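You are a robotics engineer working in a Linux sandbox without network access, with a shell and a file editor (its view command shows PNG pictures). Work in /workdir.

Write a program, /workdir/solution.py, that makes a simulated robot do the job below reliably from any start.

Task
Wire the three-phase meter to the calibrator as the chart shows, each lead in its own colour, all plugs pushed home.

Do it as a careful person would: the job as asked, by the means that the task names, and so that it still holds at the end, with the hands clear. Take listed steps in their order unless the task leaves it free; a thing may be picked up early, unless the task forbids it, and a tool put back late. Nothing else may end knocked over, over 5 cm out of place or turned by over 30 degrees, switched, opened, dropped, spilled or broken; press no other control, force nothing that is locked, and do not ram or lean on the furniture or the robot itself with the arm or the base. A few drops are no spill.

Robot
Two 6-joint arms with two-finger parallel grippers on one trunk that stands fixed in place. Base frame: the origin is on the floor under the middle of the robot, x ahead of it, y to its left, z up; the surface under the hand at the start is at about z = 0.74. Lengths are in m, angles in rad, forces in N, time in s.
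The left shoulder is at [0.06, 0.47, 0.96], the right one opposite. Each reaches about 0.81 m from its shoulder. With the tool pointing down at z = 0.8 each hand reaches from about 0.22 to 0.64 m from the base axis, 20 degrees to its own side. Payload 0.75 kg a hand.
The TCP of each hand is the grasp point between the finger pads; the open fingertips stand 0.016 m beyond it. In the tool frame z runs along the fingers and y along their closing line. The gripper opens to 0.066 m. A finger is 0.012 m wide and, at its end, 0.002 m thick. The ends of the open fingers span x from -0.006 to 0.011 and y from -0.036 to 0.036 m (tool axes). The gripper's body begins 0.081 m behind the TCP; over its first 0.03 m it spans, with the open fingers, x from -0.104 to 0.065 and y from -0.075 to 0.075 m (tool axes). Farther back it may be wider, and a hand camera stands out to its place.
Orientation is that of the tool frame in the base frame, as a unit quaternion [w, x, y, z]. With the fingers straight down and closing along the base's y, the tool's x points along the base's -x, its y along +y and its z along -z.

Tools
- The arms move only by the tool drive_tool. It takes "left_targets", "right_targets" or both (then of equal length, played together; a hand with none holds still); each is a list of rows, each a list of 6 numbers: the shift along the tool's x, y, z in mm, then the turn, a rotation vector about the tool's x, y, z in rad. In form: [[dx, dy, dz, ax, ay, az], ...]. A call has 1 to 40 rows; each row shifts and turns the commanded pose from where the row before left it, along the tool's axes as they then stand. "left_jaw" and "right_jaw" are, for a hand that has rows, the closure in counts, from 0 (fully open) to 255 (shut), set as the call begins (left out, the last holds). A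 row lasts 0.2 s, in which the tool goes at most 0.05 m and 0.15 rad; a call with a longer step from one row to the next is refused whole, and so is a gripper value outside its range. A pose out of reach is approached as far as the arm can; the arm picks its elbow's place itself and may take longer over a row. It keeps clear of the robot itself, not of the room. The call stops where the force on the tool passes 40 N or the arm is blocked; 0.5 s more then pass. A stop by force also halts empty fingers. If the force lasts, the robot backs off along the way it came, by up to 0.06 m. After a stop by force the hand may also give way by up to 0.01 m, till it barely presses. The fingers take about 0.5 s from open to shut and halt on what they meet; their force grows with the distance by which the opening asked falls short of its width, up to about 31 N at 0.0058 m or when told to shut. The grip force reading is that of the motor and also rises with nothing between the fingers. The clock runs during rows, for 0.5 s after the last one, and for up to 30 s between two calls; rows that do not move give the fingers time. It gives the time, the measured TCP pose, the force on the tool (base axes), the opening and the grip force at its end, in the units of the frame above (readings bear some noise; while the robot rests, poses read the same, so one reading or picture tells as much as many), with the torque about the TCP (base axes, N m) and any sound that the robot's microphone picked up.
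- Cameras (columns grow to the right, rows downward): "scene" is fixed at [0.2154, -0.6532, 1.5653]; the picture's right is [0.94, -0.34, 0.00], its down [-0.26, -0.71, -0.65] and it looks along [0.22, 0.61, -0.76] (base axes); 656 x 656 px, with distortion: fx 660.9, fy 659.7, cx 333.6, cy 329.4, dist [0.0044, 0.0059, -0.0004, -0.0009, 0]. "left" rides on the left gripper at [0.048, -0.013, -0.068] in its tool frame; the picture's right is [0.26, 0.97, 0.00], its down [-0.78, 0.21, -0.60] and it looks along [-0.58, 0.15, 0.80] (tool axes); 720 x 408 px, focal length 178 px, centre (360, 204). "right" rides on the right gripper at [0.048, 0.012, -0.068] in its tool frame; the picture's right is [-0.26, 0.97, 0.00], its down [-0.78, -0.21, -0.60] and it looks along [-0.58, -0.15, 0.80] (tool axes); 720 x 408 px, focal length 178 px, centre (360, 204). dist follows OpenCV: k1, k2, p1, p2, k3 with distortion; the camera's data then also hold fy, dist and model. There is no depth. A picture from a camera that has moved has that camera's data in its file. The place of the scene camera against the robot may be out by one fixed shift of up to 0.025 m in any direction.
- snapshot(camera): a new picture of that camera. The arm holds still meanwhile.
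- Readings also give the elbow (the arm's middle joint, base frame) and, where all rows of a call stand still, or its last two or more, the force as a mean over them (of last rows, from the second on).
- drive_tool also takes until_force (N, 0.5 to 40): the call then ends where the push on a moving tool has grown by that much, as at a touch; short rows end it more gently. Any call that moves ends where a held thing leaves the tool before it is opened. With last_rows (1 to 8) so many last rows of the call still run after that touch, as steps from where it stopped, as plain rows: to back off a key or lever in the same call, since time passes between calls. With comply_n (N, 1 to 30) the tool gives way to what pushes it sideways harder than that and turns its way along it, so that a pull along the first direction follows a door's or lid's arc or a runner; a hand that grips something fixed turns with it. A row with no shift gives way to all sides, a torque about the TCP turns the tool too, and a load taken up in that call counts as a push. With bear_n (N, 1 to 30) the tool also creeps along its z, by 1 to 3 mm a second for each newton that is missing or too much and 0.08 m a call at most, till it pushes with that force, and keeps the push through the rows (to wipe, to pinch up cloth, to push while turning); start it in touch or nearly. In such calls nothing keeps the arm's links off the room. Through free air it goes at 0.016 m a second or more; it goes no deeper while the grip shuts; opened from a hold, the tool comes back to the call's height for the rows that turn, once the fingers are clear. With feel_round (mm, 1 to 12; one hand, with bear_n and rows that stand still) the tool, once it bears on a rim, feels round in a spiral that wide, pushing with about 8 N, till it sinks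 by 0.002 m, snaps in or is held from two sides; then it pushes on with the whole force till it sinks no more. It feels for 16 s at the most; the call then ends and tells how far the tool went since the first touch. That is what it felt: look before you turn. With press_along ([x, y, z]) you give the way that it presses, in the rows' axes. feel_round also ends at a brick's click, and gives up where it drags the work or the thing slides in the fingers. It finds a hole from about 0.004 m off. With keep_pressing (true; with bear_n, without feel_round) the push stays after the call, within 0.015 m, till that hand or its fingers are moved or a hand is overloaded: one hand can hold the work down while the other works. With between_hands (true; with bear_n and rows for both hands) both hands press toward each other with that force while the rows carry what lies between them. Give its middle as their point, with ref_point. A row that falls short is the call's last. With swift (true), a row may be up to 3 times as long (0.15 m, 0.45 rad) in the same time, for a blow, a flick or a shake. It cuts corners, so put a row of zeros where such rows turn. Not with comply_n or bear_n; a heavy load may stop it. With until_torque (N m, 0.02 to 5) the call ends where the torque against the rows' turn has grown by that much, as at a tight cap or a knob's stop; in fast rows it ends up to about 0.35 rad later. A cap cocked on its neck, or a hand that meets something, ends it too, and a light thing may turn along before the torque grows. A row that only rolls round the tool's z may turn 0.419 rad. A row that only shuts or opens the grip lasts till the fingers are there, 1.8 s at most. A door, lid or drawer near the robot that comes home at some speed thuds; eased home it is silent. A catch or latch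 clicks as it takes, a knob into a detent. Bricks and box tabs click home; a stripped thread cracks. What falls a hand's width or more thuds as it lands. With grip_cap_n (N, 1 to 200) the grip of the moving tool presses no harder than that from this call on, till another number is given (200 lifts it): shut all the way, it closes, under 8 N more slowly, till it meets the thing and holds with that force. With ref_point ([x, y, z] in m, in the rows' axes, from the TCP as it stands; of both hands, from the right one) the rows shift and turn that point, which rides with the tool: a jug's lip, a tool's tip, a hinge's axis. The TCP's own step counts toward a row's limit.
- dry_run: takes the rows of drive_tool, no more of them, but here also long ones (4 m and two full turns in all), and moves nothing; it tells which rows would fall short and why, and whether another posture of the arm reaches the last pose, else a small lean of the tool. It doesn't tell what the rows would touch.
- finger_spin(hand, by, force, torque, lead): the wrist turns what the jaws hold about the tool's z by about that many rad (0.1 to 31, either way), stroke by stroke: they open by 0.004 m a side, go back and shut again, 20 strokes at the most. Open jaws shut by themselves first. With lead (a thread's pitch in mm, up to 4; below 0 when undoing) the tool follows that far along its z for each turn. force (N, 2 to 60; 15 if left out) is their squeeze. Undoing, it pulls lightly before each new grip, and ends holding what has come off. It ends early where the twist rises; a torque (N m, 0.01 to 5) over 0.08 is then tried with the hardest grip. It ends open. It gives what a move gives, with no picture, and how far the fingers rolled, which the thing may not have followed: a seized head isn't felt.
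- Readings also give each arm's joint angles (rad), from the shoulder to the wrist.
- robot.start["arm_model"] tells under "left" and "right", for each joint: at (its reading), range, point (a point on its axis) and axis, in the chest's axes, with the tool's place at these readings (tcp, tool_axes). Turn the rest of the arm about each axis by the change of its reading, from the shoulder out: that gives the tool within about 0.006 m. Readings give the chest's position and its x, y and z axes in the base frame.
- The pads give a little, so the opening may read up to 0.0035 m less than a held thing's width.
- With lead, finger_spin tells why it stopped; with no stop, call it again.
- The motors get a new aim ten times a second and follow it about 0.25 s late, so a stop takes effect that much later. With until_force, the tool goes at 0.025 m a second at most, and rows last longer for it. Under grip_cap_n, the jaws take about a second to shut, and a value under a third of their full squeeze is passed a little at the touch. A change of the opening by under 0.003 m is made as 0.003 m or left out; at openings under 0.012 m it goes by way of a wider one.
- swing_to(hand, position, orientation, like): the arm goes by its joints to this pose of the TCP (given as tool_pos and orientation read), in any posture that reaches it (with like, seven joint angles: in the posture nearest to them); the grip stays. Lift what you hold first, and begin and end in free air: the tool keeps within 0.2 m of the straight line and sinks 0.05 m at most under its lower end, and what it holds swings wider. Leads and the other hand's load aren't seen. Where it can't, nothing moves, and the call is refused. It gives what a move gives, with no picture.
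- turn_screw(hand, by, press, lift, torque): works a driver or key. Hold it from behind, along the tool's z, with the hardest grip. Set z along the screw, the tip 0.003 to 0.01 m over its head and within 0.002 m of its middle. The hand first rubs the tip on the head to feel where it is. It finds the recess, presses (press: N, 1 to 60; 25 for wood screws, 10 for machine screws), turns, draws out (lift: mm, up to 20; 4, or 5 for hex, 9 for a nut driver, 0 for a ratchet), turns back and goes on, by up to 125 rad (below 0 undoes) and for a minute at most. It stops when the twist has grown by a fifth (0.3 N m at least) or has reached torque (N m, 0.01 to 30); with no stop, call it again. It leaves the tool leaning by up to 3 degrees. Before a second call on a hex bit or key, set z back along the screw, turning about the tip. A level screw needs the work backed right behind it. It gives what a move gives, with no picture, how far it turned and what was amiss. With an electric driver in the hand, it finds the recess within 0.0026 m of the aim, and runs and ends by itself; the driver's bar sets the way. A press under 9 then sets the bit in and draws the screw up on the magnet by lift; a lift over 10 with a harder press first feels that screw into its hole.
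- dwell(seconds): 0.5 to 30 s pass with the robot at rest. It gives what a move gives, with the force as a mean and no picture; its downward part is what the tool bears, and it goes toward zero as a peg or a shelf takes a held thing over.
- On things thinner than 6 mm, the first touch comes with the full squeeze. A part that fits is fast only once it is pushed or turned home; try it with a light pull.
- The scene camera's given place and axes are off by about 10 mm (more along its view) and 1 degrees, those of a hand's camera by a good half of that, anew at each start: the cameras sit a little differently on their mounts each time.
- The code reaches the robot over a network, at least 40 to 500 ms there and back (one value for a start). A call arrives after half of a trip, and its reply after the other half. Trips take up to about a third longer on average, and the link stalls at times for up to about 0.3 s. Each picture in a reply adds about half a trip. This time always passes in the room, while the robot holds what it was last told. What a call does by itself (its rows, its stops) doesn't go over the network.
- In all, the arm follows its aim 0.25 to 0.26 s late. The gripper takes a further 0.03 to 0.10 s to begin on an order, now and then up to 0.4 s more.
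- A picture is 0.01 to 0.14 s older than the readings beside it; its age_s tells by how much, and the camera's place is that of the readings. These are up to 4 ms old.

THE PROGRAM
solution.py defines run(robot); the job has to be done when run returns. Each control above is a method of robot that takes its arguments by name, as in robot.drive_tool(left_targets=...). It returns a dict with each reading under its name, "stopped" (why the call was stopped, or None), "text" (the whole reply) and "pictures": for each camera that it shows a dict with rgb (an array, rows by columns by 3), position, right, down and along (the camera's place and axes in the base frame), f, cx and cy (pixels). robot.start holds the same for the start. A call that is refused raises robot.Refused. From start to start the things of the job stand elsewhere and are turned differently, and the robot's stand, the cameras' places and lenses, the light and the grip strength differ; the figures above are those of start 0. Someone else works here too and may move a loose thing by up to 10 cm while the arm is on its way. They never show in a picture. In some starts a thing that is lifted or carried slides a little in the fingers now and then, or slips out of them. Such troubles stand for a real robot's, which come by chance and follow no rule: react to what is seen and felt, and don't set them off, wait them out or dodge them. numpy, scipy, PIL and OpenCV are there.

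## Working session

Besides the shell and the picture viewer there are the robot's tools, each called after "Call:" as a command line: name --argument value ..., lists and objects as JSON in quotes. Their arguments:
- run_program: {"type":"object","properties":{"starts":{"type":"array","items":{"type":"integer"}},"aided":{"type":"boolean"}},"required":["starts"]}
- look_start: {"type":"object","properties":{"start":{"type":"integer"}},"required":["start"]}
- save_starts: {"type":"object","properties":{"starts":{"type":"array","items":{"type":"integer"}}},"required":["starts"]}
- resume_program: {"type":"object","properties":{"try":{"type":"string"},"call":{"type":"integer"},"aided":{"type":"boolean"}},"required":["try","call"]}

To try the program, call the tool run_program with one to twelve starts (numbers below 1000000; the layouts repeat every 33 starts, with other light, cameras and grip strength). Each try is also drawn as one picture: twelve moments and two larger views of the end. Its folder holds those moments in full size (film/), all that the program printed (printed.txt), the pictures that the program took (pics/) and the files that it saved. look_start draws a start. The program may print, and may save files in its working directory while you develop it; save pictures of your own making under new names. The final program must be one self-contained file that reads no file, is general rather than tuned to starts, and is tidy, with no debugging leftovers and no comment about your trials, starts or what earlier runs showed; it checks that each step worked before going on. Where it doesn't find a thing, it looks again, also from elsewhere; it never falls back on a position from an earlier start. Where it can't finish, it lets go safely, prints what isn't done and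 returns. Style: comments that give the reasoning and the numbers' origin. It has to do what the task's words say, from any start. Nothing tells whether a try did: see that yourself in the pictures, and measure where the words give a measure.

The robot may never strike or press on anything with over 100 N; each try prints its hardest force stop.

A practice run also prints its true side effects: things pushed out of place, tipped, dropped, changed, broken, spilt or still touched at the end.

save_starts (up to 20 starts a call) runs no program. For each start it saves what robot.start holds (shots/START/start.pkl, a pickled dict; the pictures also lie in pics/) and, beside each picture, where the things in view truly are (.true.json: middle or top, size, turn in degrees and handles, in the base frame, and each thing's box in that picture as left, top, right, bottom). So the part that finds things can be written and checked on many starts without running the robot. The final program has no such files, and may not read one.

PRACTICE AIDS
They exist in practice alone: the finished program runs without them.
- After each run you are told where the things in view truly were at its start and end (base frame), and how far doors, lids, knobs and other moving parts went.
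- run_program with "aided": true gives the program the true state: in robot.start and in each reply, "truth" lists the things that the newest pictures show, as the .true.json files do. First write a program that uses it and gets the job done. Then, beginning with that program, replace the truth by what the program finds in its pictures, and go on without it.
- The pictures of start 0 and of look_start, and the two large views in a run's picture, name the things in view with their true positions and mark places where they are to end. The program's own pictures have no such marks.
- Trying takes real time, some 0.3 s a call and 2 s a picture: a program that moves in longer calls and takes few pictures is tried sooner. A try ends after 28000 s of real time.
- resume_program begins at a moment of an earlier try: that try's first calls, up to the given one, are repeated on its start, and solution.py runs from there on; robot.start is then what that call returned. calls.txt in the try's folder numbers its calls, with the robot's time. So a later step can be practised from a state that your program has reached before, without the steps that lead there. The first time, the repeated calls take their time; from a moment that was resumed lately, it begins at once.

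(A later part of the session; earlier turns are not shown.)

```bash
cd /workdir && ls && wc -l src/* && cat build.sh final.sh && cat tmp/run1.py tmp/devhook.py
```

```text
__pycache__
build.sh
data.py
dev.py
final.sh
lib0.py
mont.py
pics
runs
shots
solution.py
src
start0
summ.py
tmp
v.py
vis0.py
zoom.py
  109 src/10_geom.py
  165 src/20_shot.py
  193 src/30_arm.py
  204 src/40_rings.py
   59 src/50_chart.py
  171 src/60_plugs.py
   89 src/70_plan.py
  603 src/80_job.py
   10 src/90_run.py
 1603 total
#!/bin/sh
# usage: build.sh [extra dev file appended]
cd /workdir; cat src/*.py $@ > solution.py; python -m py_compile solution.py
#!/bin/sh
# builds the self-contained solution.py: the sources without the development notes
cd /workdir; cat src/*.py | grep -vE '^\s*(note|checkpoint)\(' > solution.py; python -m py_compile solution.py && grep -nE 'note\(|checkpoint|DEV|pickle|open\(' solution.py; wc -l solution.py


def run(robot):
    job = dev_job(robot)
    try:
        job.work()
        job.overlook((0.42, 0.0, 0))
        job.finish()
    except Exception:
        note(traceback.format_exc())
        print(traceback.format_exc()[-200:])


# ---- development only
import pickle, time, traceback, os
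np.set_printoptions(precision=2, suppress=True, linewidth=250)
DEV = {"calls": 0, "t": 0.0, "shots": [], "log": None, "robot": None, "start": None, "troubles": 0, "most": 6}


class Enough(Exception):
    pass


def fmt(v):
    if isinstance(v, np.ndarray) and v.shape == (4, 4):
        r = np.degrees(turn_of(v[:3, :3]))
        return "<%.1f %.1f %.1f | %.1f %.1f %.1f>" % (*(v[:3, 3] * 1000), *r)
    if isinstance(v, float):
        return "%.4g" % v
    return str(v)


def note(*a, **k):
    if DEV["log"] is None:
        DEV["log"] = open("note.txt", "w")
    DEV["log"].write("%d %.0fs " % (DEV["calls"], DEV["t"]) + " ".join(fmt(v) for v in a) + "\n")
    DEV["log"].flush()
    for n, v in k.items():
        np.save("%s_%d.npy" % (n, DEV["calls"]), v.astype(np.float16))
    if a[0] == "TROUBLE":
        DEV["troubles"] += 1
        if DEV["troubles"] > DEV["most"]:
            raise Enough


class Spy:
    def __init__(self, robot):
        self.robot, self.start, self.Refused = robot, robot.start, robot.Refused

    def __getattr__(self, name):
        def call(**k):
            DEV["calls"] += 1
            r = getattr(self.robot, name)(**k)
            DEV["t"] = r.get("time_s", DEV["t"])
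            extra = [l for l in r["text"].split("\n") if l and not l.startswith(("left", "right", "chest", "time", "stops so", "head pan"))]
            if extra and (name != "snapshot" or "heard" in r["text"]):
                note("TEXT", extra)
            if r.get("truth") and name == "snapshot":
                DEV["truth"] = r["truth"]
            return r
        return call


def look(self):
    picture = self.robot.snapshot(camera=self.name)["pictures"][self.name]
    shot = self.shot(picture)
    job = DEV.get("job")
    truth = DEV.pop("truth", None)
    pickle.dump(dict(hand=self.name, picture=dict(picture), q=self.q, gap=self.gap, errors=self.errors.copy(),
                     places=dict(job.bench.places), fitted=dict(job.fitted), held=job.held, grip=job.grip, wiring=job.wiring, truth=truth),
                open("shot_%04d.pkl" % DEV["calls"], "wb"))
    if truth and job.held:
        P = shot.hand @ job.grip
        near = [t for t in truth if t["name"] == job.held + " plug"]
        if near:
            t = min(near, key=lambda t: np.linalg.norm(np.array(t["centre"]) - P[:3, 3]))
            note("  truth held", (np.array(t["centre"]) - apply(P, [1.5 * MM, 0, 0])) * 1000, t.get("yaw"), t.get("tilt"),
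                 "believed", np.degrees([heading(P) - np.pi / 2, np.arcsin(P[2, 0])]))
    return shot


Arm.look = look
KEEP = ("errors", "sag", "lead", "aim", "q_aim", "q", "read", "gap", "force")


def checkpoint(job):
    state = dict(arms=[{k: getattr(a, k) for k in KEEP} for a in job.arms], places=job.bench.places,
                 job={k: v for k, v in job.__dict__.items() if k not in ("arms", "bench", "working")},
                 working=job.working and job.working.name, calls=DEV["calls"])
    pickle.dump(state, open("state_%04d.pkl" % DEV["calls"], "wb"))
    note("checkpoint")


def dev_job(robot, state=None):
    spy = Spy(robot)
    if state:
        spy.start = pickle.load(open(os.path.dirname(state) + "/start.pkl", "rb"))
        state = pickle.load(open(state, "rb"))
    DEV["start"] = {k: ({c: dict(p) for c, p in v.items()} if k == "pictures" else v) for k, v in spy.start.items()}
    pickle.dump(DEV["start"], open("start.pkl", "wb"))
    job = DEV["job"] = Job(spy)
    if state:
        for a, s in zip(job.arms, state["arms"]):
            a.__dict__.update(s)
        job.bench.places = state["places"]
        job.__dict__.update(state["job"])
        job.working = {a.name: a for a in job.arms}.get(state["working"])
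        DEV["calls"] = state["calls"]
    return job
```

```bash
cd /workdir && cat src/80_job.py
```

```text
# -------------------------------------------------------------------- the job

SLACK = 0.31        # how far apart the plugs of a 0.4 m lead can be before one drags the other
UNITS = {CALIBRATOR: "calibrator", METER: "meter"}


def drawn(hand, socket, distance, height=0.0):
    """The hand drawn straight out from a socket, and raised."""
    return frame(height * UP - distance * socket[:3, 0]) @ hand


class Job:
    def __init__(self, robot):
        self.arms = [Arm(robot, name) for name in HANDS]
        self.bench = Bench()
        self.wiring = {}        # colour: its socket on each unit
        self.fitted = {}        # (colour, unit) of each plug in its socket: whether it is home
        self.heard = set()      # those of them that were heard to snap
        self.loose = {colour: [] for colour in COLOURS}     # plugs where they were last seen
        self.mistaken = []      # (colour, pose) of what looked like a plug, but not from near
        self.order = []         # of the colours, to work in
        self.working = self.arms[0]
        self.held = None        # the colour of the plug that it holds,
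        self.grip = None        # the plug's pose in the hand,
        self.errand = None      # and where it is bound, for choose_spot

    # ------------------------------------------------------------ getting about

    def park(self, arm):
        """Up and out to its own side, clear of the table and of the other arm."""
        now = arm.pose()
        arm.move(lifted(now, max(TABLE + 0.19 - now[2, 3], 0)), hand_at((0.33, 0.33 * arm.side, 1.02), 10))

    def other(self, arm):
        return self.arms[1 - self.arms.index(arm)]

    def use(self, arm):
        """One arm works at a time."""
        if self.working is not arm:
            self.park(self.working)
        self.working = arm

    def travel(self, arm, hand, gap=None):
        """Takes an empty hand over everything on the table (0.09 m high at most) to a pose."""
        self.use(arm)
        now, level = arm.pose(), self.bench.mat + 0.13
        arm.move(lifted(now, max(level - now[2, 3], 0)), lifted(hand, max(level - hand[2, 3], 0)), hand, gap=gap)

    def carry(self, arm, hand):
        """Takes a plug to a pose in front of the units, low, so that its lead stays on the mat,
        yet over the plugs in their sockets."""
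        middle = self.bench.middle

        def in_front(pose):
            x, _, z = apply(inverse(middle), pose[:3, 3])
            return frame(middle[:3, :3] @ [min(-0.10 - x, 0), 0, max(0.08 - z, 0)]) @ pose

        now = arm.pose()
        arm.move(lifted(now, in_front(now)[2, 3] - now[2, 3]), in_front(now), in_front(hand), hand, stride=18 * MM)

    def obstacles(self, but=None):
        """What the hand has to mind. A loose plug gives way to the slope of a finger, which is
        4 mm into it when the fingertip just passes it."""
        plugs = ([(self.home(*end), PLUG_BOX, 3 * MM, 0.5 * MM) for end in self.fitted]
                 + [(plug, PLUG_BOX, 3 * MM, -4 * MM) for plugs in self.loose.values() for plug in plugs])
        return ([(self.bench.unit(unit), CASES[unit], 8 * MM, 2 * MM) for unit in self.bench.places]
                + [(self.bench.middle, wall, 6 * MM, 1.5 * MM) for wall in WALLS]
                + [plug for plug in plugs if but is None or apart(plug[0], but) > 12 * MM])

    def home(self, colour, unit):
        """The pose of a plug that is pushed home."""
        return self.bench.socket(unit, self.wiring[colour][unit]) @ frame((-FRONT, 0, 0))

    def span(self, colour):
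        return apart(self.home(colour, CALIBRATOR), self.home(colour, METER))

    # ------------------------------------------------------------------ looking

    def calibrate(self, arm):
        """Finds the camera's place on the hand, the units, and the errors of the arm's readings."""
        bench, side = self.bench, arm.side
        self.use(arm)
        for attempt, place in enumerate([(0.40, 0.12, 0.88), (0.38, 0.04, 0.88), (0.40, 0.2, 0.88)]):
            arm.move(hand_at(np.multiply(place, (1, side, 1))), gap=40 * MM)
            shots = [arm.look()]
            arm.set_fingers(27 * MM)
            try:
                bench.fingers[arm] = find_fingers(arm, shots + [arm.look()])
                break
            except Trouble:
                if attempt == 2:
                    raise
        seen = False
        for x, y, z, yaw in ((0.41, 0.02, 0.87, 0), (0.39, 0.04, 0.9, -25), (0.39, 0.1, 0.9, 25),
                             (0.36, 0.0, 0.92, 0), (0.42, 0.2, 0.88, 0)):
            arm.move(hand_at((x, side * y, z), 50, side * yaw), gap=OPEN)
            if bench.discover(arm.look()):
                seen = True
                bench.adjust()
            if seen and len(bench.places) == 2:
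                break
        else:
            raise Trouble(f"the {arm.name} camera doesn't find both rows of sockets")
        # Views that turn every joint a good deal: distance from the panels, y, height, tilt, yaw, roll.
        views = [(0.10, 0.10, 0.18, 45, -30, 0), (0.10, 0.0, 0.11, 30, 30, 0), (0.08, 0.05, 0.09, 25, 0, -25),
                 (0.08, 0.12, 0.09, 25, 0, 20), (0.055, 0.08, 0.09, 5, 0, 0), (0.065, 0.16, 0.08, 35, -40, 0),
                 (0.12, 0.03, 0.07, 30, -50, 0), (0.065, 0.04, 0.08, 25, 0, 0), (0.09, 0.22, 0.08, 25, -20, 0)]
        shots = []
        for back, y, z, tilt, yaw, roll in views:
            hand = hand_at((bench.middle[0, 3] - back, side * y, bench.mat + z), tilt, side * yaw, side * roll)
            if arm.ease(hand) > 0.02:
                arm.move(hand)
                shots.append(arm.look())
                bench.measure(shots[-1], 12 * MM if len(shots) < 5 else 6 * MM)
                bench.adjust()
        for shot in shots:
            shot.locate()
            bench.measure(shot, 3 * MM)
        misfit = np.concatenate([r for shot, r in bench.adjust().items() if shot.arm is arm])
        note("calibrated", arm.name, len(misfit) // 2, np.percentile(np.abs(misfit), [50, 90]), arm.errors * 1000)
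        if (np.abs(misfit) < 0.7).sum() < 40:
            raise Trouble(f"the {arm.name} camera's views of the sockets don't agree")

    def learn_wiring(self):
        """Reads the chart till two views agree."""
        bench, readings = self.bench, []
        for arm in self.arms[::-1] if self.working is self.arms[1] else self.arms:
            for back, y, z, tilt in ((0.025, 0.02, 0.25, 60), (0.05, 0.0, 0.28, 62), (0.04, 0.07, 0.26, 55)):
                self.travel(arm, hand_at((bench.middle[0, 3] - back, arm.side * y, bench.mat + z), tilt), OPEN)
                wiring = read_chart(arm.look(), bench)
                note("chart", wiring)
                if wiring and wiring in readings:
                    self.wiring = wiring
                    return
                readings.append(wiring)
        raise Trouble("the chart can't be read")

    def overlook(self, point, arm=None):
        """A picture of the mat round a point, from as near as a hand gets to being over it."""
        if arm is None:
            arm = self.working if abs(point[1]) < 0.06 else self.arms[int(point[1] < 0)]
        for short in np.arange(0, 0.3, 0.02):
            hand = hand_at((point[0] - 0.02 - short / 2, point[1] + np.sign(arm.side * 0.3 - point[1]) * short / 2,
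                            self.bench.mat + 0.135), 0)
            if arm.ease(hand) > 0.04:
                break
        self.travel(arm, hand, OPEN)
        return arm.look()

    def screened(self, shot, but=None):
        """A picture, with what the held plug and those in their sockets hide left out."""
        plugs = [self.home(*end) for end in self.fitted if end != but]
        if self.held:
            plugs.append(shot.hand @ self.grip)
        return shot.behind([apply(plug, np.vstack(PLUG[:4])) for plug in plugs])

    def sight(self, shot, colour, but=None):
        return Sight(self.screened(shot, but), self.bench, colour)

    def find(self, colour, count):
        """So many loose plugs of a colour, left to right, each with two pictures that show it.
        They are sought where they were last seen, then all over."""
        middle = self.bench.middle
        points = [plug[:3, 3] for plug in self.loose[colour]]
        sweep = [apply(middle, (x, y, 0)) for x in (-0.13, 0.03) for y in np.arange(-0.33, 0.34, 0.11)
                 if x < 0 or abs(y) > 0.25]
        sweep.sort(key=lambda point: min((np.linalg.norm(point - last) for last in points), default=point[1]))
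        found, known = [], [self.home(*end) for end in self.fitted if end[0] == colour]
        for point in points + sweep:
            if any(np.linalg.norm((plug[:3, 3] - point)[:2]) < 15 * MM for plug, _ in found):
                continue
            sights = [self.sight(self.overlook(point), colour)]
            for clear, guess in sights[0].lying()[:4]:
                note("see", colour, clear, guess)
                if any(apart(guess, other) < 15 * MM for other in known):
                    continue
                if len(sights) == 1 or np.linalg.norm((sights[1].shot.camera - guess)[:2, 3]) > 0.13:
                    sights = [sights[0], self.sight(self.second_look(sights[0].shot, guess), colour)]
                agree, plug = locate(sights, guess)
                doubtful = agree < 0.9 and any(c == colour and apart(plug, T) < 8 * MM for c, T in self.mistaken)
                if agree > 0.68 and not doubtful and all(apart(plug, other) > 11 * MM for other in known):
                    found.append((plug, sights))
                    known.append(plug)
                if len(found) == count:
                    found.sort(key=lambda entry: -entry[0][1, 3])
                    self.loose[colour] = [plug for plug, _ in found]
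                    note("found", colour, *self.loose[colour])
                    return found
        raise Trouble(f"a {colour} plug isn't to be found")

    def second_look(self, shot, plug):
        """A picture of a plug from 5 cm or more beside the first, for its height."""
        arm = shot.arm if plug[1, 3] * shot.arm.side > -0.06 else self.other(shot.arm)
        # Toward the middle of the room beside the units, where neither they nor the table's end interfere.
        way = np.sign(self.bench.middle[1, 3] + 0.31 * arm.side - plug[1, 3])
        point = plug[:3, 3] + [0, 0.06 * way, 0]
        if abs(point[1] - shot.hand[1, 3]) < 0.05:
            point[1] = shot.hand[1, 3] + 0.06 * way * (1 if abs(plug[1, 3]) < 0.1 else -1)
        return self.overlook(point, arm)

    def list_leads(self):
        """The colours in the order to work in. On each side the lead nearest the units goes
        first, so that none is drawn across another that still waits; of the two sides, the one
        whose lead has farther to span, while the mat is still clear."""
        middle = self.bench.middle
        shots = [self.overlook(apply(middle, (0.02, y, 0))) for y in (0.29, 0.35, -0.29, -0.35)]
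        sides, order = ([], []), []
        for colour in COLOURS:
            plugs = self.loose[colour]
            for clear, plug in sorted((seen for shot in shots for seen in self.sight(shot, colour).lying()),
                                      key=first, reverse=True):
                if clear > 0.7 and len(plugs) < 2 and all(apart(plug, other) > 12 * MM for other in plugs):
                    plugs.append(plug)
            y = np.mean([apply(inverse(middle), plug[:3, 3])[1] for plug in plugs] or [-1])
            sides[int(y < 0)].append((abs(y), colour))
        for side in sides:
            side.sort()
        while any(sides):
            order.append(max(filter(None, sides), key=lambda side: self.span(side[0][1])).pop(0)[1])
        return order

    def check_grip(self, shot):
        """Updates the held plug's pose in the hand from a picture: it may have slid or fallen."""
        colour = self.held
        if shot.gap < 3 * MM:
            self.held = None
            self.loose[colour].append(shot.hand)
            raise Trouble(f"the {colour} plug has slipped out of the fingers")
        sights, expected = [Sight(shot, self.bench, colour)], shot.hand @ self.grip
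        # One picture tells little along its line of sight, so the height stays as it was taken,
        # unless the plug is clearly somewhere else.
        agree, plug = fit(sights, expected, [1.5 * MM, 0.2 * MM, 0.05 * MM, 0.01, 0.002, 0.005])
        note("in hand", colour, inverse(expected) @ plug, agree, shot.gap)
        if agree < 0.55:
            poses = [nudge(expected, [0, 0, 0, 0, pitch, 0]) for pitch in np.radians(range(-40, 41, 4))]
            slid = fit(sights, search(sights, poses, box(range(-16, 17), [0], range(-8, 9))),
                       [2 * MM, 0.3 * MM, 2 * MM, 0.02, 0.08, 0.01])
            note("in hand 2", colour, inverse(expected) @ slid[1], slid[0])
            plug = slid[1] if slid[0] > agree + 0.35 else plug if agree > 0.35 else expected
        self.grip = inverse(shot.hand) @ plug

    def views(self, colour, unit):
        """Up to three pictures of a socket from over it, each with whether it shows its ring free.
        They keep the unit's place up to date, as it slides a little under the pushes."""
        home = self.home(colour, unit)
        for arm in self.working, self.other(self.working):
            hand = best_grasp(arm, home, None, [], self.bench.mat)[1]
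            if hand is not None:
                break
        else:
            raise Trouble(f"no hand gets at the {colour} socket of the {UNITS[unit]}")
        for back, height in ((20 * MM, 35 * MM), (35 * MM, 28 * MM), (5 * MM, 50 * MM)):
            view = drawn(backed(hand, height), home, back)
            if arm is self.working and apart(arm.pose(), view) < 0.08:
                arm.move(view, gap=OPEN, stride=15 * MM)
            else:
                self.travel(arm, view, OPEN)
            shot = arm.look()
            self.bench.track(self.screened(shot), unit)
            socket = self.bench.socket(unit, self.wiring[colour][unit])
            free = measure_ring(self.screened(shot, but=(colour, unit)), socket, 2 * MM)[1]
            note("ring", colour, unit, free)
            yield shot, free > 0.6

    def examine(self, colour, unit):
        """Looks at a plug in its socket; returns how far it stands out, None if that is unclear."""
        end, readings, empty = (colour, unit), [], 0
        for shot, free in self.views(*end):
            home, sights = self.home(*end), [self.sight(shot, colour, but=end)]
            start = search(sights, [nudge(home, [0, 0, 0, roll, 0, 0]) for roll in (0, 0.4, -0.4)],
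                           box(np.arange(-14, 3, 0.5), [0], [0]))
            agree, plug = fit(sights, start, [2 * MM, 0.3 * MM, 0.3 * MM, 0.2, 0.03, 0.03])
            note("examine", colour, unit, inverse(home) @ plug, agree, "empty", free)
            empty += free
            if agree > 0.55:
                readings.append(-(inverse(home) @ plug)[0, 3])
< truncated lines 279-331 >
...([close], [plug], box(range(-6, 7), range(-4, 5), [0])))[1]
        agree = fit([close], plug, np.multiply(FLAT, 0.2))[0]
        note("close", colour, plug, inverse(last) @ plug, agree)
        if agree < 0.55:
            self.mistaken.append((colour, last))
            raise Trouble(f"the {colour} plug isn't where it was seen")
        self.loose[colour] = [T for T in self.loose[colour] if T is not last] + [plug]
        cost, closer = best_grasp(arm, plug, target, self.obstacles(but=plug), self.bench.mat)
        if cost == np.inf:
            raise Trouble(f"there is no room to take the {colour} plug")
        if np.linalg.norm(turn_of(closer[:3, :3].T @ hand[:3, :3])) > 0.08 or apart(closer, hand) > 5 * MM:
            arm.move(backed(closer, 30 * MM), stride=8 * MM)
        note("cost", cost)
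        self.close_on(arm, colour, plug, closer)
        self.loose[colour].pop()
        arm.move(backed(closer, 35 * MM), stride=8 * MM, learn=False)

    def hold_for(self, arm, target):
        cost, hand = best_hold(arm, self.grip, target, self.obstacles(but=target))
        if cost == np.inf:
            raise Trouble(f"the {self.held} plug sits too badly in the fingers")
        return hand

    def insert(self, arm, colour, unit):
        """Puts the held plug into its socket."""
        home = self.home(colour, unit)
        self.carry(arm, drawn(self.hold_for(arm, home), home, 75 * MM, 25 * MM))
        # The socket takes a pin that is 2 mm off. Its height is what a picture tells least well.
        for height in (0, 0, 3 * MM, -3 * MM):
            shot = arm.look()
            self.check_grip(shot)
            self.bench.track(self.screened(shot), unit)
            home = self.home(colour, unit)
            hand = lifted(self.hold_for(arm, home), height)
            # The pin is 15 mm long: glide up to 5 mm from the panel, then some of it in, gently.
            arm.move(drawn(hand, home, 45 * MM, 5 * MM), stride=8 * MM)
            for distance in (36, 30, 25, 20):
                arm.move(drawn(hand, home, distance * MM), stride=5 * MM)
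            note("glide", inverse(home) @ arm.pose() @ self.grip, arm.force, "tilt/roll", np.degrees(np.arcsin(hand[2, :2])))
            friction = arm.force
            arm.press(drawn(hand, home, 9 * MM), 4 * home[:3, 0], 5)
            note("enter", inverse(home) @ arm.pose() @ self.grip, arm.force)
            if self.push(arm, colour, unit, hand, friction):
                return
            arm.relax()
            arm.move(drawn(hand, home, 30 * MM), drawn(hand, home, 55 * MM, 12 * MM), stride=8 * MM, learn=False)
        raise Trouble(f"the {colour} plug's pin doesn't find its socket")

    def push(self, arm, colour, unit, hand, friction):
        """Pushes a plug harder and harder till it snaps home, then lets go of it and looks.
        False, with the plug still held, if its pin stands on the panel instead.

        Rocking it about its pin lets it in with a few newtons less; from 17 N on it is also
        swayed by 1 degree, in case it is cocked. More than that would walk the unit about."""
        home = self.home(colour, unit)
        hand = drawn(hand, home, 3 * MM)
        mouth = home @ frame((FRONT, 0, 0))
        extra, arm.snapped = np.zeros(3), False
        for level in range(8, 30, 3):       # push fits take up to 24 N; the fingers hold about 30
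            if (hand - arm.pose())[:3, 3] @ home[:3, 0] > (10.5 * MM if level == 8 else 9 * MM):
                return False
            turns = [np.multiply([0.08, *[0.02 * (level > 16)] * 2], [np.sin(a), np.sin(a), np.cos(a)])
                     for a in np.arange(8) * np.pi / 2]
            force = arm.sparing(level * home[:3, 0])
            try:
                arm.press(hand, force + extra, 2, [mouth @ frame(axes=turn(t)) @ inverse(mouth) @ hand for t in turns])
            except Trouble as trouble:
                print(trouble)
                break
            note("push", level, inverse(home) @ arm.pose() @ self.grip, arm.force - friction, arm.snapped)
            if arm.snapped:
                break
            extra += 0.3 * (force + arm.force - friction)
        self.fitted[colour, unit] = arm.snapped
        if arm.snapped:
            self.heard.add((colour, unit))
        self.let_go(arm)
        self.judge(colour, unit)
        return True

    def reseat(self, colour, unit):
        """Takes a new grip on a plug that isn't home, as its socket holds it, and pushes again."""
        out = self.examine(colour, unit)
        home = self.home(colour, unit)
        plug = drawn(home, home, 5 * MM if out is None else out)
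        cost, hand, arm = self.who_takes(plug, home)
        if cost == np.inf:
            raise Trouble(f"no hand can push the {colour} plug home")
        self.travel(arm, backed(hand, 30 * MM), 30 * MM)
        self.close_on(arm, colour, plug, hand)
        if not self.push(arm, colour, unit, frame((home - plug)[:3, 3]) @ arm.pose(), np.zeros(3)):
            self.let_go(arm)

    def lay(self, arm, spot):
        """Lays the held plug on the mat."""
        self.carry(arm, lifted(self.hold_for(arm, spot), 40 * MM))
        self.check_grip(arm.look())
        hand = self.hold_for(arm, spot)
        hand = lifted(hand, max(MM - clearance(hand, self.bench.middle, FLOOR), 0))
        arm.move(lifted(hand, 12 * MM), stride=8 * MM)
        arm.move(hand, stride=4 * MM, learn=False)
        note("laid", self.held, arm.pose() @ self.grip, arm.force)
        self.loose[self.held].append(spot)
        self.let_go(arm, OPEN)      # its lead may twist it so that it would jam between the fingers

    # ------------------------------------------------------------------ deciding

    def who_takes(self, plug, target):
        """(awkwardness, hand, arm) of the best way to take a plug to target in one go."""
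        obstacles = self.obstacles(but=plug)
        return min((best_grasp(arm, plug, target, obstacles, self.bench.mat) + (arm,) for arm in self.arms),
                   key=lambda way: way[0] + 5 * (way[2] is not self.working))

    def choose_spot(self, shots, grip, colour, unit, plug, other):
        """Where the arm that took these pictures had best lay a plug for the arm that reaches
        its socket: on bare mat, near enough to the other end of its lead, and not in its way."""
        arm, middle = shots[0].arm, self.bench.middle
        home, other_home = self.home(colour, unit), self.home(colour, 1 - unit)
        onward = np.sign(home[1, 3] - other_home[1, 3])
        # The way that its lead would have it point; taken past its other end, it comes out of a loop.
        natural = onward * (90 if onward * (plug[1, 3] - other[1, 3]) < 0 else 40)
        taker = arm if arm.ease(hand_at(home[:3, 3], 25, 0, 10 * -arm.side)) > 0.04 else self.other(arm)
        clutter = np.nan_to_num(np.fmax.reduce([self.sight(shot, "black").clutter() for shot in shots]), nan=0.3)
        # The plug, the fingers, and 15 mm more ahead: let go, it is pushed on by its lead.
        footprint = box(range(-26, 46, 2), range(-22, 23, 2), [0])
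        weight = np.exp(-0.5 * (((footprint - [6 * MM, 0, 0])[:, :2] / [24 * MM, 15 * MM]) ** 2).sum(1))
        spots = []
        for x, y, yaw in itertools.product(np.arange(-0.18, -0.085, 0.01), np.arange(-0.14, 0.141, 0.01),
                                           natural + np.arange(-60, 31, 15) * onward):
            spot = frame((middle[0, 3] + x, y, self.bench.mat + THICK / 2), turn(np.radians(yaw) * UP))
            cells = (apply(inverse(middle) @ spot, footprint)[:, 1::-1] - [MAT[1][0], MAT[0][0]]) / MM
            covered = sample(clutter, cells) @ weight / weight.sum()
            drag, short = max(apart(spot, other) - SLACK, 0), max(onward * (other_home[1, 3] - y) - 0.02, 0)
            spots.append((250 * covered + 150 * drag + 300 * short + 0.2 * abs(yaw - natural), covered, spot))
        best = (np.inf, None)
        obstacles = self.obstacles()
        for cost, covered, spot in sorted(spots, key=first):
            if cost > best[0] - 8:
                break
            # It also turns by up to 25 degrees: the other hand must still get at it.
            turned = [hand_on(nudge(spot, [0.01, 0, 0, 0, 0, a]), 22, -6 * taker.side, self.bench.mat) for a in (-0.45, 0.45)]
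            ease = min(taker.ease(hand) for hand in turned)
            if ease > 0.04:
                cost += 600 * max(0.065 - ease, 0) + best_hold(arm, grip, spot, obstacles)[0]
                if cost < best[0]:
                    best = (cost, spot, covered)
        if best[1] is None:
            raise Trouble("there is no place to lay the plug")
        note("spot", best[1], best[0], best[2], clutter=clutter)
        return best[1]

    def drawback(self, colour, plug, unit, other, direct):
        """What speaks against moving this plug toward that unit before the lead's other plug."""
        home = self.home(colour, unit)
        leftward = np.sign(home[1, 3] - self.home(colour, 1 - unit)[1, 3])
        # Taken past the other plug, it would bury that one under its lead.
        passes = (plug[1, 3] - other[1, 3]) * np.sign(other[1, 3] - home[1, 3]) > 0 and abs(home[1, 3] - other[1, 3]) > 0.06
        # The left plug in the right unit makes a loop, which takes about 0.2 m of spare lead.
        looped = (plug[1, 3] - other[1, 3]) * leftward < 0
        # The other plug, dragged along, mustn't get under those that are already in their sockets.
        dragged = home + (other - home) * SLACK / apart(home, other)
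        snagged = apart(home, other) > SLACK and any(apart(dragged, self.home(*end)) < 0.075 for end in self.fitted)
        return (6 * passes + looped * (1 if self.span(colour) < 0.16 else 8) + (4 * snagged if direct else 2)
                + apart(home, other))

    def step(self, colour):
        """Moves one plug of a lead: into its socket if it can, else within reach of the other arm."""
        units = [unit for unit in UNITS if (colour, unit) not in self.fitted]
        found = self.find(colour, len(units))
        options = []
        for (k, (plug, sights)), unit in itertools.product(enumerate(found), units):
            home = self.home(colour, unit)
            cost, hand, arm = self.who_takes(plug, home)
            other = found[1 - k][0] if len(found) == 2 else self.home(colour, 1 - unit)
            drawback = self.drawback(colour, plug, unit, other, cost < np.inf)
            options.append((drawback, plug, sights, unit, other, hand, arm))
        _, plug, sights, unit, other, hand, arm = min(options, key=first)
        home = self.home(colour, unit)
        note("step", colour, unit, plug, [round(float(o[0]), 2) for o in options], arm.name, hand is not None)
        self.errand = colour, unit, plug, other
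        if hand is not None:
            self.use(arm)
            if not any(free for _, free in self.views(colour, unit)):
                print(f"the {colour} socket of the {UNITS[unit]} isn't clearly seen; feeling for it")
            self.pick(arm, colour, plug, sights, hand, self.home(colour, unit))
            self.insert(arm, colour, unit)
            return
        _, hand, arm = self.who_takes(plug, None)
        if hand is None:
            raise Trouble(f"no hand can take the {colour} plug where it lies")
        shots = [self.overlook((self.bench.middle[0, 3] - back, arm.side * y, 0), arm) for back, y in ((0.15, 0), (0.07, 0.02))]
        spot = self.choose_spot(shots, grip_of(hand, plug), *self.errand)
        hand = best_grasp(arm, plug, spot, self.obstacles(but=plug), self.bench.mat)[1]
        self.pick(arm, colour, plug, sights, hand, spot)
        self.lay(arm, spot)

    # ---------------------------------------------------------- seeing it through

    def free_hand(self):
        """After a trouble: a plug that is still held is laid down, and the fingers are drawn up."""
        arm = self.working
        if self.held and arm.gap > 3 * MM:
            try:
                arm.relax()
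                self.carry(arm, hand_at((self.bench.middle[0, 3] - 0.12, 0.04 * arm.side, self.bench.mat + 0.11), 10))
                return self.lay(arm, self.choose_spot([arm.look()], self.grip, *self.errand))
            except Trouble as trouble:
                print(trouble)
                note("TROUBLE 2", trouble)
        if self.held:       # as low as the fingers go, so that it doesn't fall
            self.loose[self.held].append(arm.pose())
            drop = clearance(arm.pose(), self.bench.middle, FLOOR) - 4 * MM
            self.attempt(arm.move, lifted(arm.pose(), -drop), stride=8 * MM, learn=False)
        if arm.gap < 45 * MM:
            self.attempt(self.let_go, arm)

    @staticmethod
    def attempt(action, *args, **named):
        """Tells whether an action went through; if not, says why."""
        try:
            action(*args, **named)
            return True
        except Trouble as trouble:
            print(trouble)
            note("TROUBLE", trouble)
            return False

    def wire(self, colour):
        """Works on a lead till both its plugs are home: three steps, if nothing goes wrong."""
        ends, pushed, troubles = [(colour, unit) for unit in UNITS], [], 0
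        for _ in range(12):
            checkpoint(self)
            proud = [end for end in ends if self.fitted.get(end) is False and pushed.count(end) < 2]
            if troubles == 4 or not proud and all(end in self.fitted for end in ends):
                return
            pushed += proud[:1]
            if not (self.attempt(self.reseat, *proud[0]) if proud else self.attempt(self.step, colour)):
                troubles += 1
                self.free_hand()

    def prepare(self):
        self.bench = Bench()
        for arm in self.arms[::-1]:
            self.calibrate(arm)
        self.learn_wiring()
        self.order = self.list_leads()
        note("order", self.order, [len(v) for v in self.loose.values()])

    def undone(self):
        return [end for end in itertools.product(COLOURS, UNITS) if not self.fitted.get(end)]

    def work(self):
        if not any(self.attempt(self.prepare) for _ in range(3)):
            return
        for _ in range(3):
            for colour in self.order:
                self.wire(colour)
            # Later leads may have tugged at earlier ones: every plug is looked at once more.
            for end in sorted(self.fitted, key=lambda end: -self.working.side * self.home(*end)[1, 3]):
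                self.attempt(self.judge, *end)
            if not self.undone():
                return

    def finish(self):
        if self.held:
            self.free_hand()
        for _ in range(2):
            if self.attempt(self.park, self.working):
                break
        for colour, unit in self.undone():
            print(f"not done: the {colour} lead's plug isn't home in the {UNITS[unit]}")
        if not self.undone():
            print("all twelve plugs are home")
```

```bash
cd /workdir && sed -n 275,335p src/80_job.py; cat src/90_run.py; cat src/10_geom.py src/20_shot.py
```

```text
            note("examine", colour, unit, inverse(home) @ plug, agree, "empty", free)
            empty += free
            if agree > 0.55:
                readings.append(-(inverse(home) @ plug)[0, 3])
                if readings[0] < 2 * MM and not empty:
                    break
        if empty > max(len(readings), 1):
            del self.fitted[end]
            self.heard.discard(end)
            self.loose[colour].append(drawn(home, home, 70 * MM))
            raise Trouble(f"the {colour} plug isn't in its socket of the {UNITS[unit]}")
        return np.median(readings) if readings else None

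    def judge(self, colour, unit):
        """Takes note of whether a plug is home. Short of its snap it stands out by 4 mm or more,
        which pictures tell to about 2 mm: so its having been heard settles the doubtful cases."""
        out, heard = self.examine(colour, unit), (colour, unit) in self.heard
        self.fitted[colour, unit] = heard if out is None else bool(out < (3.5 * MM if heard else 1.5 * MM))
        note("judged", colour, unit, self.fitted[colour, unit], out)

    # ------------------------------------------------------------------ handling

    def close_on(self, arm, colour, plug, hand):
        """Lowers the hand the last 3 cm round a plug and shuts it."""
        # Short steps in one direction, since each tells where the joints come to rest.
        for height in (22, 14, 7):
            arm.move(backed(hand, height * MM), gap=GAP, stride=5 * MM)
        arm.move(hand, stride=4 * MM, learn=False)
        miss = apply(inverse(hand), arm.pose()[:3, 3])
        note("down", miss * 1000, arm.force, "tilt/roll", np.degrees(np.arcsin(hand[2, :2])))
        if miss[2] < -4 * MM:
            raise Trouble(f"the fingers met something beside the {colour} plug")
        arm.set_fingers(0)
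        note("shut", arm.gap, grip_of(arm.pose(), plug))
        if not THICK - 3.5 * MM < arm.gap < THICK + 1 * MM:
            raise Trouble(f"the fingers shut to {arm.gap / MM:.1f} mm on the {colour} plug")
        self.held, self.grip = colour, grip_of(arm.pose(), plug)

    def let_go(self, arm, gap=None):
        """Opens the fingers no wider than there is room for, and draws them up, opening on to gap."""
        arm.relax()
        arm.set_fingers(max(GAP - 2 * MM, arm.gap))
        self.held = None
        arm.move(backed(arm.pose(), 35 * MM), gap=gap, stride=6 * MM, learn=False)

    def pick(self, arm, colour, plug, sights, hand, target):
        """Takes a plug up from the mat, after a last look from close by."""
        self.travel(arm, backed(hand, 45 * MM), 30 * MM)
        arm.move(backed(hand, 30 * MM), stride=5 * MM)
        shot = arm.look()
        for other, plugs in self.loose.items():     # its neighbours may have been dragged about
            for k, last in enumerate(plugs):
                if 12 * MM < apart(last, plug) < 70 * MM:
                    seen = [T for clear, T in self.sight(shot, other).lying() if clear > 0.7 and apart(T, plug) > 10 * MM]
                    plugs[k] = min(seen, key=lambda T: apart(T, last), default=last)
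        close = self.sight(shot, colour)
        last, plug = plug, locate([close, *sights], search([close], [plug], box(range(-6, 7), range(-4, 5), [0])))[1]
        agree = fit([close], plug, np.multiply(FLAT, 0.2))[0]
        note("close", colour, plug, inverse(last) @ plug, agree)
        if agree < 0.55:
            self.mistaken.append((colour, last))


def run(robot):
    job = Job(robot)
    try:
        job.work()
    except robot.Refused as refusal:
        print(refusal)
    finally:
        job.finish()
import copy
import itertools

import cv2
import numpy as np
from scipy.optimize import least_squares, linear_sum_assignment
from scipy.spatial import ConvexHull
from scipy.spatial.transform import Rotation

MM = 0.001
HANDS = ("left", "right")
SIDE = {"left": 1, "right": -1}
UP = np.array([0.0, 0.0, 1.0])
OPEN = 66 * MM


class Trouble(Exception):
    """A step that didn't work out."""


# ------------------------------------------------------------------ geometry

def turn(vector):
    return Rotation.from_rotvec(vector).as_matrix()


def turn_of(matrix):
    return Rotation.from_matrix(matrix).as_rotvec()


def frame(position=(0, 0, 0), axes=np.eye(3)):
    T = np.eye(4)
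    T[:3, :3], T[:3, 3] = axes, position
    return T


def inverse(T):
    return frame(-T[:3, :3].T @ T[:3, 3], T[:3, :3].T)


def nudge(T, d):
    """T shifted by d[:3] and turned by d[3:], both in its own axes."""
    return T @ frame(d[:3], turn(d[3:]))


def apply(T, points):
    return np.asarray(points) @ T[:3, :3].T + T[:3, 3]


def box(*spans):
    """The corners of a box, or the points of a grid, from their x, y and z in mm."""
    return MM * np.array(list(itertools.product(*spans)), float)


def apart(A, B):
    return np.linalg.norm(A[:3, 3] - B[:3, 3])


def heading(T):
    return np.arctan2(T[1, 0], T[0, 0])


def first(entry):
    return entry[0]


def solve(misfit, spread, x=None, rounds=10, doubt=3.0):
    """Least squares for unknowns that are expected within about spread of zero.

    misfit is in units of its noise; beyond doubt a measurement loses its say (Cauchy weights)."""
    spread = np.asarray(spread, float)
    x = np.zeros(len(spread)) if x is None else np.array(x, float)
    for _ in range(rounds):
        r = misfit(x)
        J = np.array([(misfit(x + 1e-3 * d) - r) / 1e-3 for d in np.diag(spread)])
        weighted = J / (1 + (r / doubt) ** 2)
        step = -np.linalg.solve(weighted @ J.T + np.eye(len(x)), weighted @ r + x / spread)
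        x += step * spread
        if np.abs(step).max() < 0.01:
            break
    return x


# ---------------------------------------------------------------- the fingers
# Tool axes, y counted from the finger's face; fitted to the fingers' outlines in the hand cameras.

WEDGE = MM * np.array([[-1.8, 0.13, 15.6], [8.55, 0.13, 16.1], [-2, 1.5, 15.6], [6.9, 1.5, 16.1],
                       [-16.75, 4.2, -27], [20.5, 4.2, -27], [-13, 20.9, -27], [16.55, 20.9, -27]])
KNUCKLE = np.vstack([WEDGE[4:], MM * np.array(
    [[x, y, z] for x, z in ((24, -42), (29, -48), (29.5, -54), (25, -59), (21, -62), (-28, -62))
     for y in (3, 22.5)])])
CARRIAGE = box((-29, 21), (0, 24), (-58, -90))


def finger_solids(gap, parts=(WEDGE, KNUCKLE, CARRIAGE)):
    return [(part + [0, gap / 2, 0]) * [1, side, 1] for side in (1, -1) for part in parts]


def crosses(planes, origin, points):
    """Whether the line of sight from origin to each point passes through a convex solid."""
    along = (points - origin) @ planes[:, :3].T
    along = np.where(np.abs(along) < 1e-12, 1e-12, along)
    t = -(planes[:, :3] @ origin + planes[:, 3]) / along
    enter = np.maximum(np.where(along < 0, t, 0).max(-1), 0)
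    return enter < np.minimum(np.where(along > 0, t, 1).min(-1), 1)


def faces(solid):
    return np.unique(ConvexHull(solid).equations.round(7), axis=0)


# ------------------------------------------------------------------- pictures

def sample(image, uv):
    """Bilinear samples of an image at any array of pixel positions."""
    flat = np.clip(np.nan_to_num(uv.reshape(-1, 2)), -5000, 5000).astype(np.float32)
    padded = np.vstack([flat, np.zeros((512 - len(flat) % 512, 2), np.float32)])
    out = cv2.remap(image, padded.reshape(-1, 512, 2), None, cv2.INTER_LINEAR,
                    borderMode=cv2.BORDER_REPLICATE)
    return out.reshape((-1,) + image.shape[2:])[:len(flat)].reshape(uv.shape[:-1] + image.shape[2:])


def find_edges(image, uv, normal, reach):
    """Along each normal, how many pixels off the image rises most steeply, and by how much."""
    s = np.arange(-reach - 1.5, reach + 1.51, 0.5)
    line = uv[:, None] + s[None, :, None] * normal[:, None]
    across = (normal[:, ::-1] * [1, -1])[:, None]
    profile = sum(sample(image, line + k * across) for k in (-1, 0, 1)) / 3
    rise, s = profile[:, 4:] - profile[:, :-4], s[2:-2]
    k = np.clip(np.argmax(rise * np.exp(-0.5 * (s / (1.2 * reach)) ** 2), 1), 1, len(s) - 2)
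    a, b, c = (rise[np.arange(len(k)), k + d] for d in (-1, 0, 1))
    return s[k] + 0.5 * np.clip(0.5 * (a - c) / np.minimum(a - 2 * b + c, -1e-6), -1, 1), b


def roundness(image, valid, patterns):
    """For each pattern of concentric circles (radius, weight), how well the edges round each
    pixel follow it, up to 1. Edge directions go in as doubled angles, so that dark on light
    and light on dark count alike."""
    image = cv2.GaussianBlur(image, (0, 0), 0.7)
    gx, gy = (cv2.Sobel(image, cv2.CV_32F, *d) / 8 for d in ((1, 0), (0, 1)))
    weight = valid / ((gx * gx + gy * gy).sum(2) + 15)
    cos2, sin2 = (gx * gx - gy * gy).sum(2) * weight, 2 * (gx * gy).sum(2) * weight
    dy, dx = np.mgrid[-16:17, -16:17]
    r, phi = np.hypot(dx, dy), np.arctan2(dy, dx)
    scores = []
    for pattern in patterns:
        circles = [np.exp(-0.5 * ((r - radius) / 0.8) ** 2) * (r > 0) for radius, _ in pattern]
        kernel = sum(share * circle / circle.sum() for circle, (_, share) in zip(circles, pattern))
        scores.append(cv2.filter2D(cos2, -1, kernel * np.cos(2 * phi))
                      + cv2.filter2D(sin2, -1, kernel * np.sin(2 * phi)))
    return np.array(scores)


def peak(score):
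    """Row and column of the highest score, to a fraction of a cell."""
    i, j = np.unravel_index(np.argmax(score), score.shape)
    if not (0 < i < score.shape[0] - 1 and 0 < j < score.shape[1] - 1):
        return None
    return np.array([k + 0.5 * (a - c) / min(a - 2 * b + c, -1e-9)
                     for k, (a, b, c) in ((i, score[i - 1:i + 2, j]), (j, score[i, j - 1:j + 2]))])


class Shot:
    """A hand camera's picture, with the joint angles and the finger gap that it was taken at."""

    def __init__(self, picture, arm, joints):
        self.rgb = picture["rgb"].astype(np.float32)
        self.f = picture["f"]
        self.middle = np.array([picture["cx"], picture["cy"]]) - 0.5
        self.arm, self.joints, self.gap = arm, joints, arm.gap
        self.screens = [faces(solid) for solid in finger_solids(self.gap)]
        self.locate()

    def locate(self):
        self.hand, self.mount = self.arm.pose(self.joints), self.arm.mount()

    @property
    def camera(self):
        return self.hand @ self.mount

    def pixels(self, points, camera=None):
        q = apply(inverse(self.camera if camera is None else camera), points)
        return self.middle + self.f * q[..., :2] / np.maximum(q[..., 2:], 1e-4)

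    def rays(self, uv):
        d = (np.asarray(uv) - self.middle) / self.f
        return np.concatenate([d, np.ones(d.shape[:-1] + (1,))], -1) @ self.camera[:3, :3].T

    def inside(self, uv):
        return ((uv > 3) & (uv < np.array(self.rgb.shape[1::-1]) - 4)).all(-1)

    def behind(self, solids):
        """The same picture, with these convex solids known to hide things as the fingers do."""
        shot = copy.copy(self)
        shot.screens = self.screens + [faces(apply(inverse(self.hand), solid)) for solid in solids]
        return shot

    def visible(self, points, margin=0.0):
        """Points in the picture that no finger or other screen, grown by margin, hides."""
        local = apply(inverse(self.hand), points)
        seen = self.inside(self.pixels(points))
        for planes in self.screens:
            seen &= ~crosses(planes - [0, 0, 0, margin], self.mount[:3, 3], local)
        return seen

    def outline(self, solids, spacing):
        """Points on the outline of a union of convex solids, their outward normals in the
        picture, and the solid and the two corners that each comes from."""
        hulls = []
        for solid in solids:
            uv = self.pixels(solid)
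            order = cv2.convexHull(uv.astype(np.float32), returnPoints=False)[:, 0]
            edge = uv[np.roll(order, -1)] - uv[order]
            length = np.maximum(np.linalg.norm(edge, axis=1), 1e-9)
            normal = edge[:, ::-1] * [1, -1] / length[:, None]
            normal *= np.sign(((uv[order] - uv.mean(0)) * normal).sum(1))[:, None]
            hulls.append((order, uv[order], length, normal))
        found = []
        for k, (solid, (order, _, length, normal)) in enumerate(zip(solids, hulls)):
            run = np.r_[0, np.cumsum(length)]
            at = np.arange(spacing / 2, run[-1], spacing)
            e = np.searchsorted(run, at) - 1
            t = ((at - run[e]) / length[e])[:, None]
            i, j = order[e], np.roll(order, -1)[e]
            points = solid[i] * (1 - t) + solid[j] * t
            beside = self.pixels(points) + normal[e]
            free = np.ones(len(at), bool)
            for other, (_, corners, _, normals) in enumerate(hulls):
                if other != k:
                    free &= (beside @ normals.T - (corners * normals).sum(1)).max(1) > 0
            found.append(np.c_[points, normal[e], np.full(len(at), k), i, j][free])
        found = np.vstack(found)
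        return found[:, :3], found[:, 3:5], found[:, 5:].astype(int)


def find_fingers(arm, shots):
    """Sets the camera's place on the hand from the outline of the dark fingertips, and returns
    the misfit of that outline, in pixels, as a function of the camera's pose on the hand."""
    images = [np.log(shot.rgb.mean(2) + 30) for shot in shots]

    def tips(shot):
        shot.locate()
        solids = [apply(shot.hand, s) for s in finger_solids(shot.gap, [WEDGE])]
        points, normal, source = shot.outline(solids, 4)
        keep = (source[:, 1:].min(1) < 4) & shot.inside(shot.pixels(points))
        return apply(inverse(shot.hand), points[keep]), normal[keep]

    def misfit(mount):
        return np.concatenate([((shot.pixels(points, mount) - uv) * normal).sum(1)
                               for shot, points, normal, uv in seen])

    # The mount is off by about 6 mm: try shifts of up to three times that.
    shifts = box(*[range(-18, 19, 2)] * 3)
    contrast = np.zeros(len(shifts))
    arm.errors[12:] = 0
    for shot, image in zip(shots, images):
        points, normal = (a[::2] for a in tips(shot))
        uv = shot.pixels(points - shifts[:, None], arm.nominal)
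        soft = cv2.GaussianBlur(image, (0, 0), 2)
        contrast += (sample(soft, uv + 3 * normal) - sample(soft, uv - 3 * normal)).mean(1)
    arm.errors[12:15] = arm.nominal[:3, :3].T @ shifts[np.argmax(contrast)]
    for reach in (6, 4, 2, 2):
        seen = []
        for shot, image in zip(shots, images):
            points, normal = tips(shot)
            uv = shot.pixels(points, shot.mount)
            offset, rise = find_edges(image, uv, normal, reach)
            ok = rise > 0.15
            seen.append((shot, points[ok], normal[ok], (uv + offset[:, None] * normal)[ok]))
        arm.errors[12:] = solve(lambda d: misfit(nudge(arm.nominal, d)) / (reach / 2),
                                arm.SPREAD[12:], arm.errors[12:], doubt=0.5)
    if (np.abs(misfit(arm.mount())) < 0.7).sum() < 60:
        raise Trouble(f"the {arm.name} camera doesn't show the fingertips clearly")
    return misfit
```

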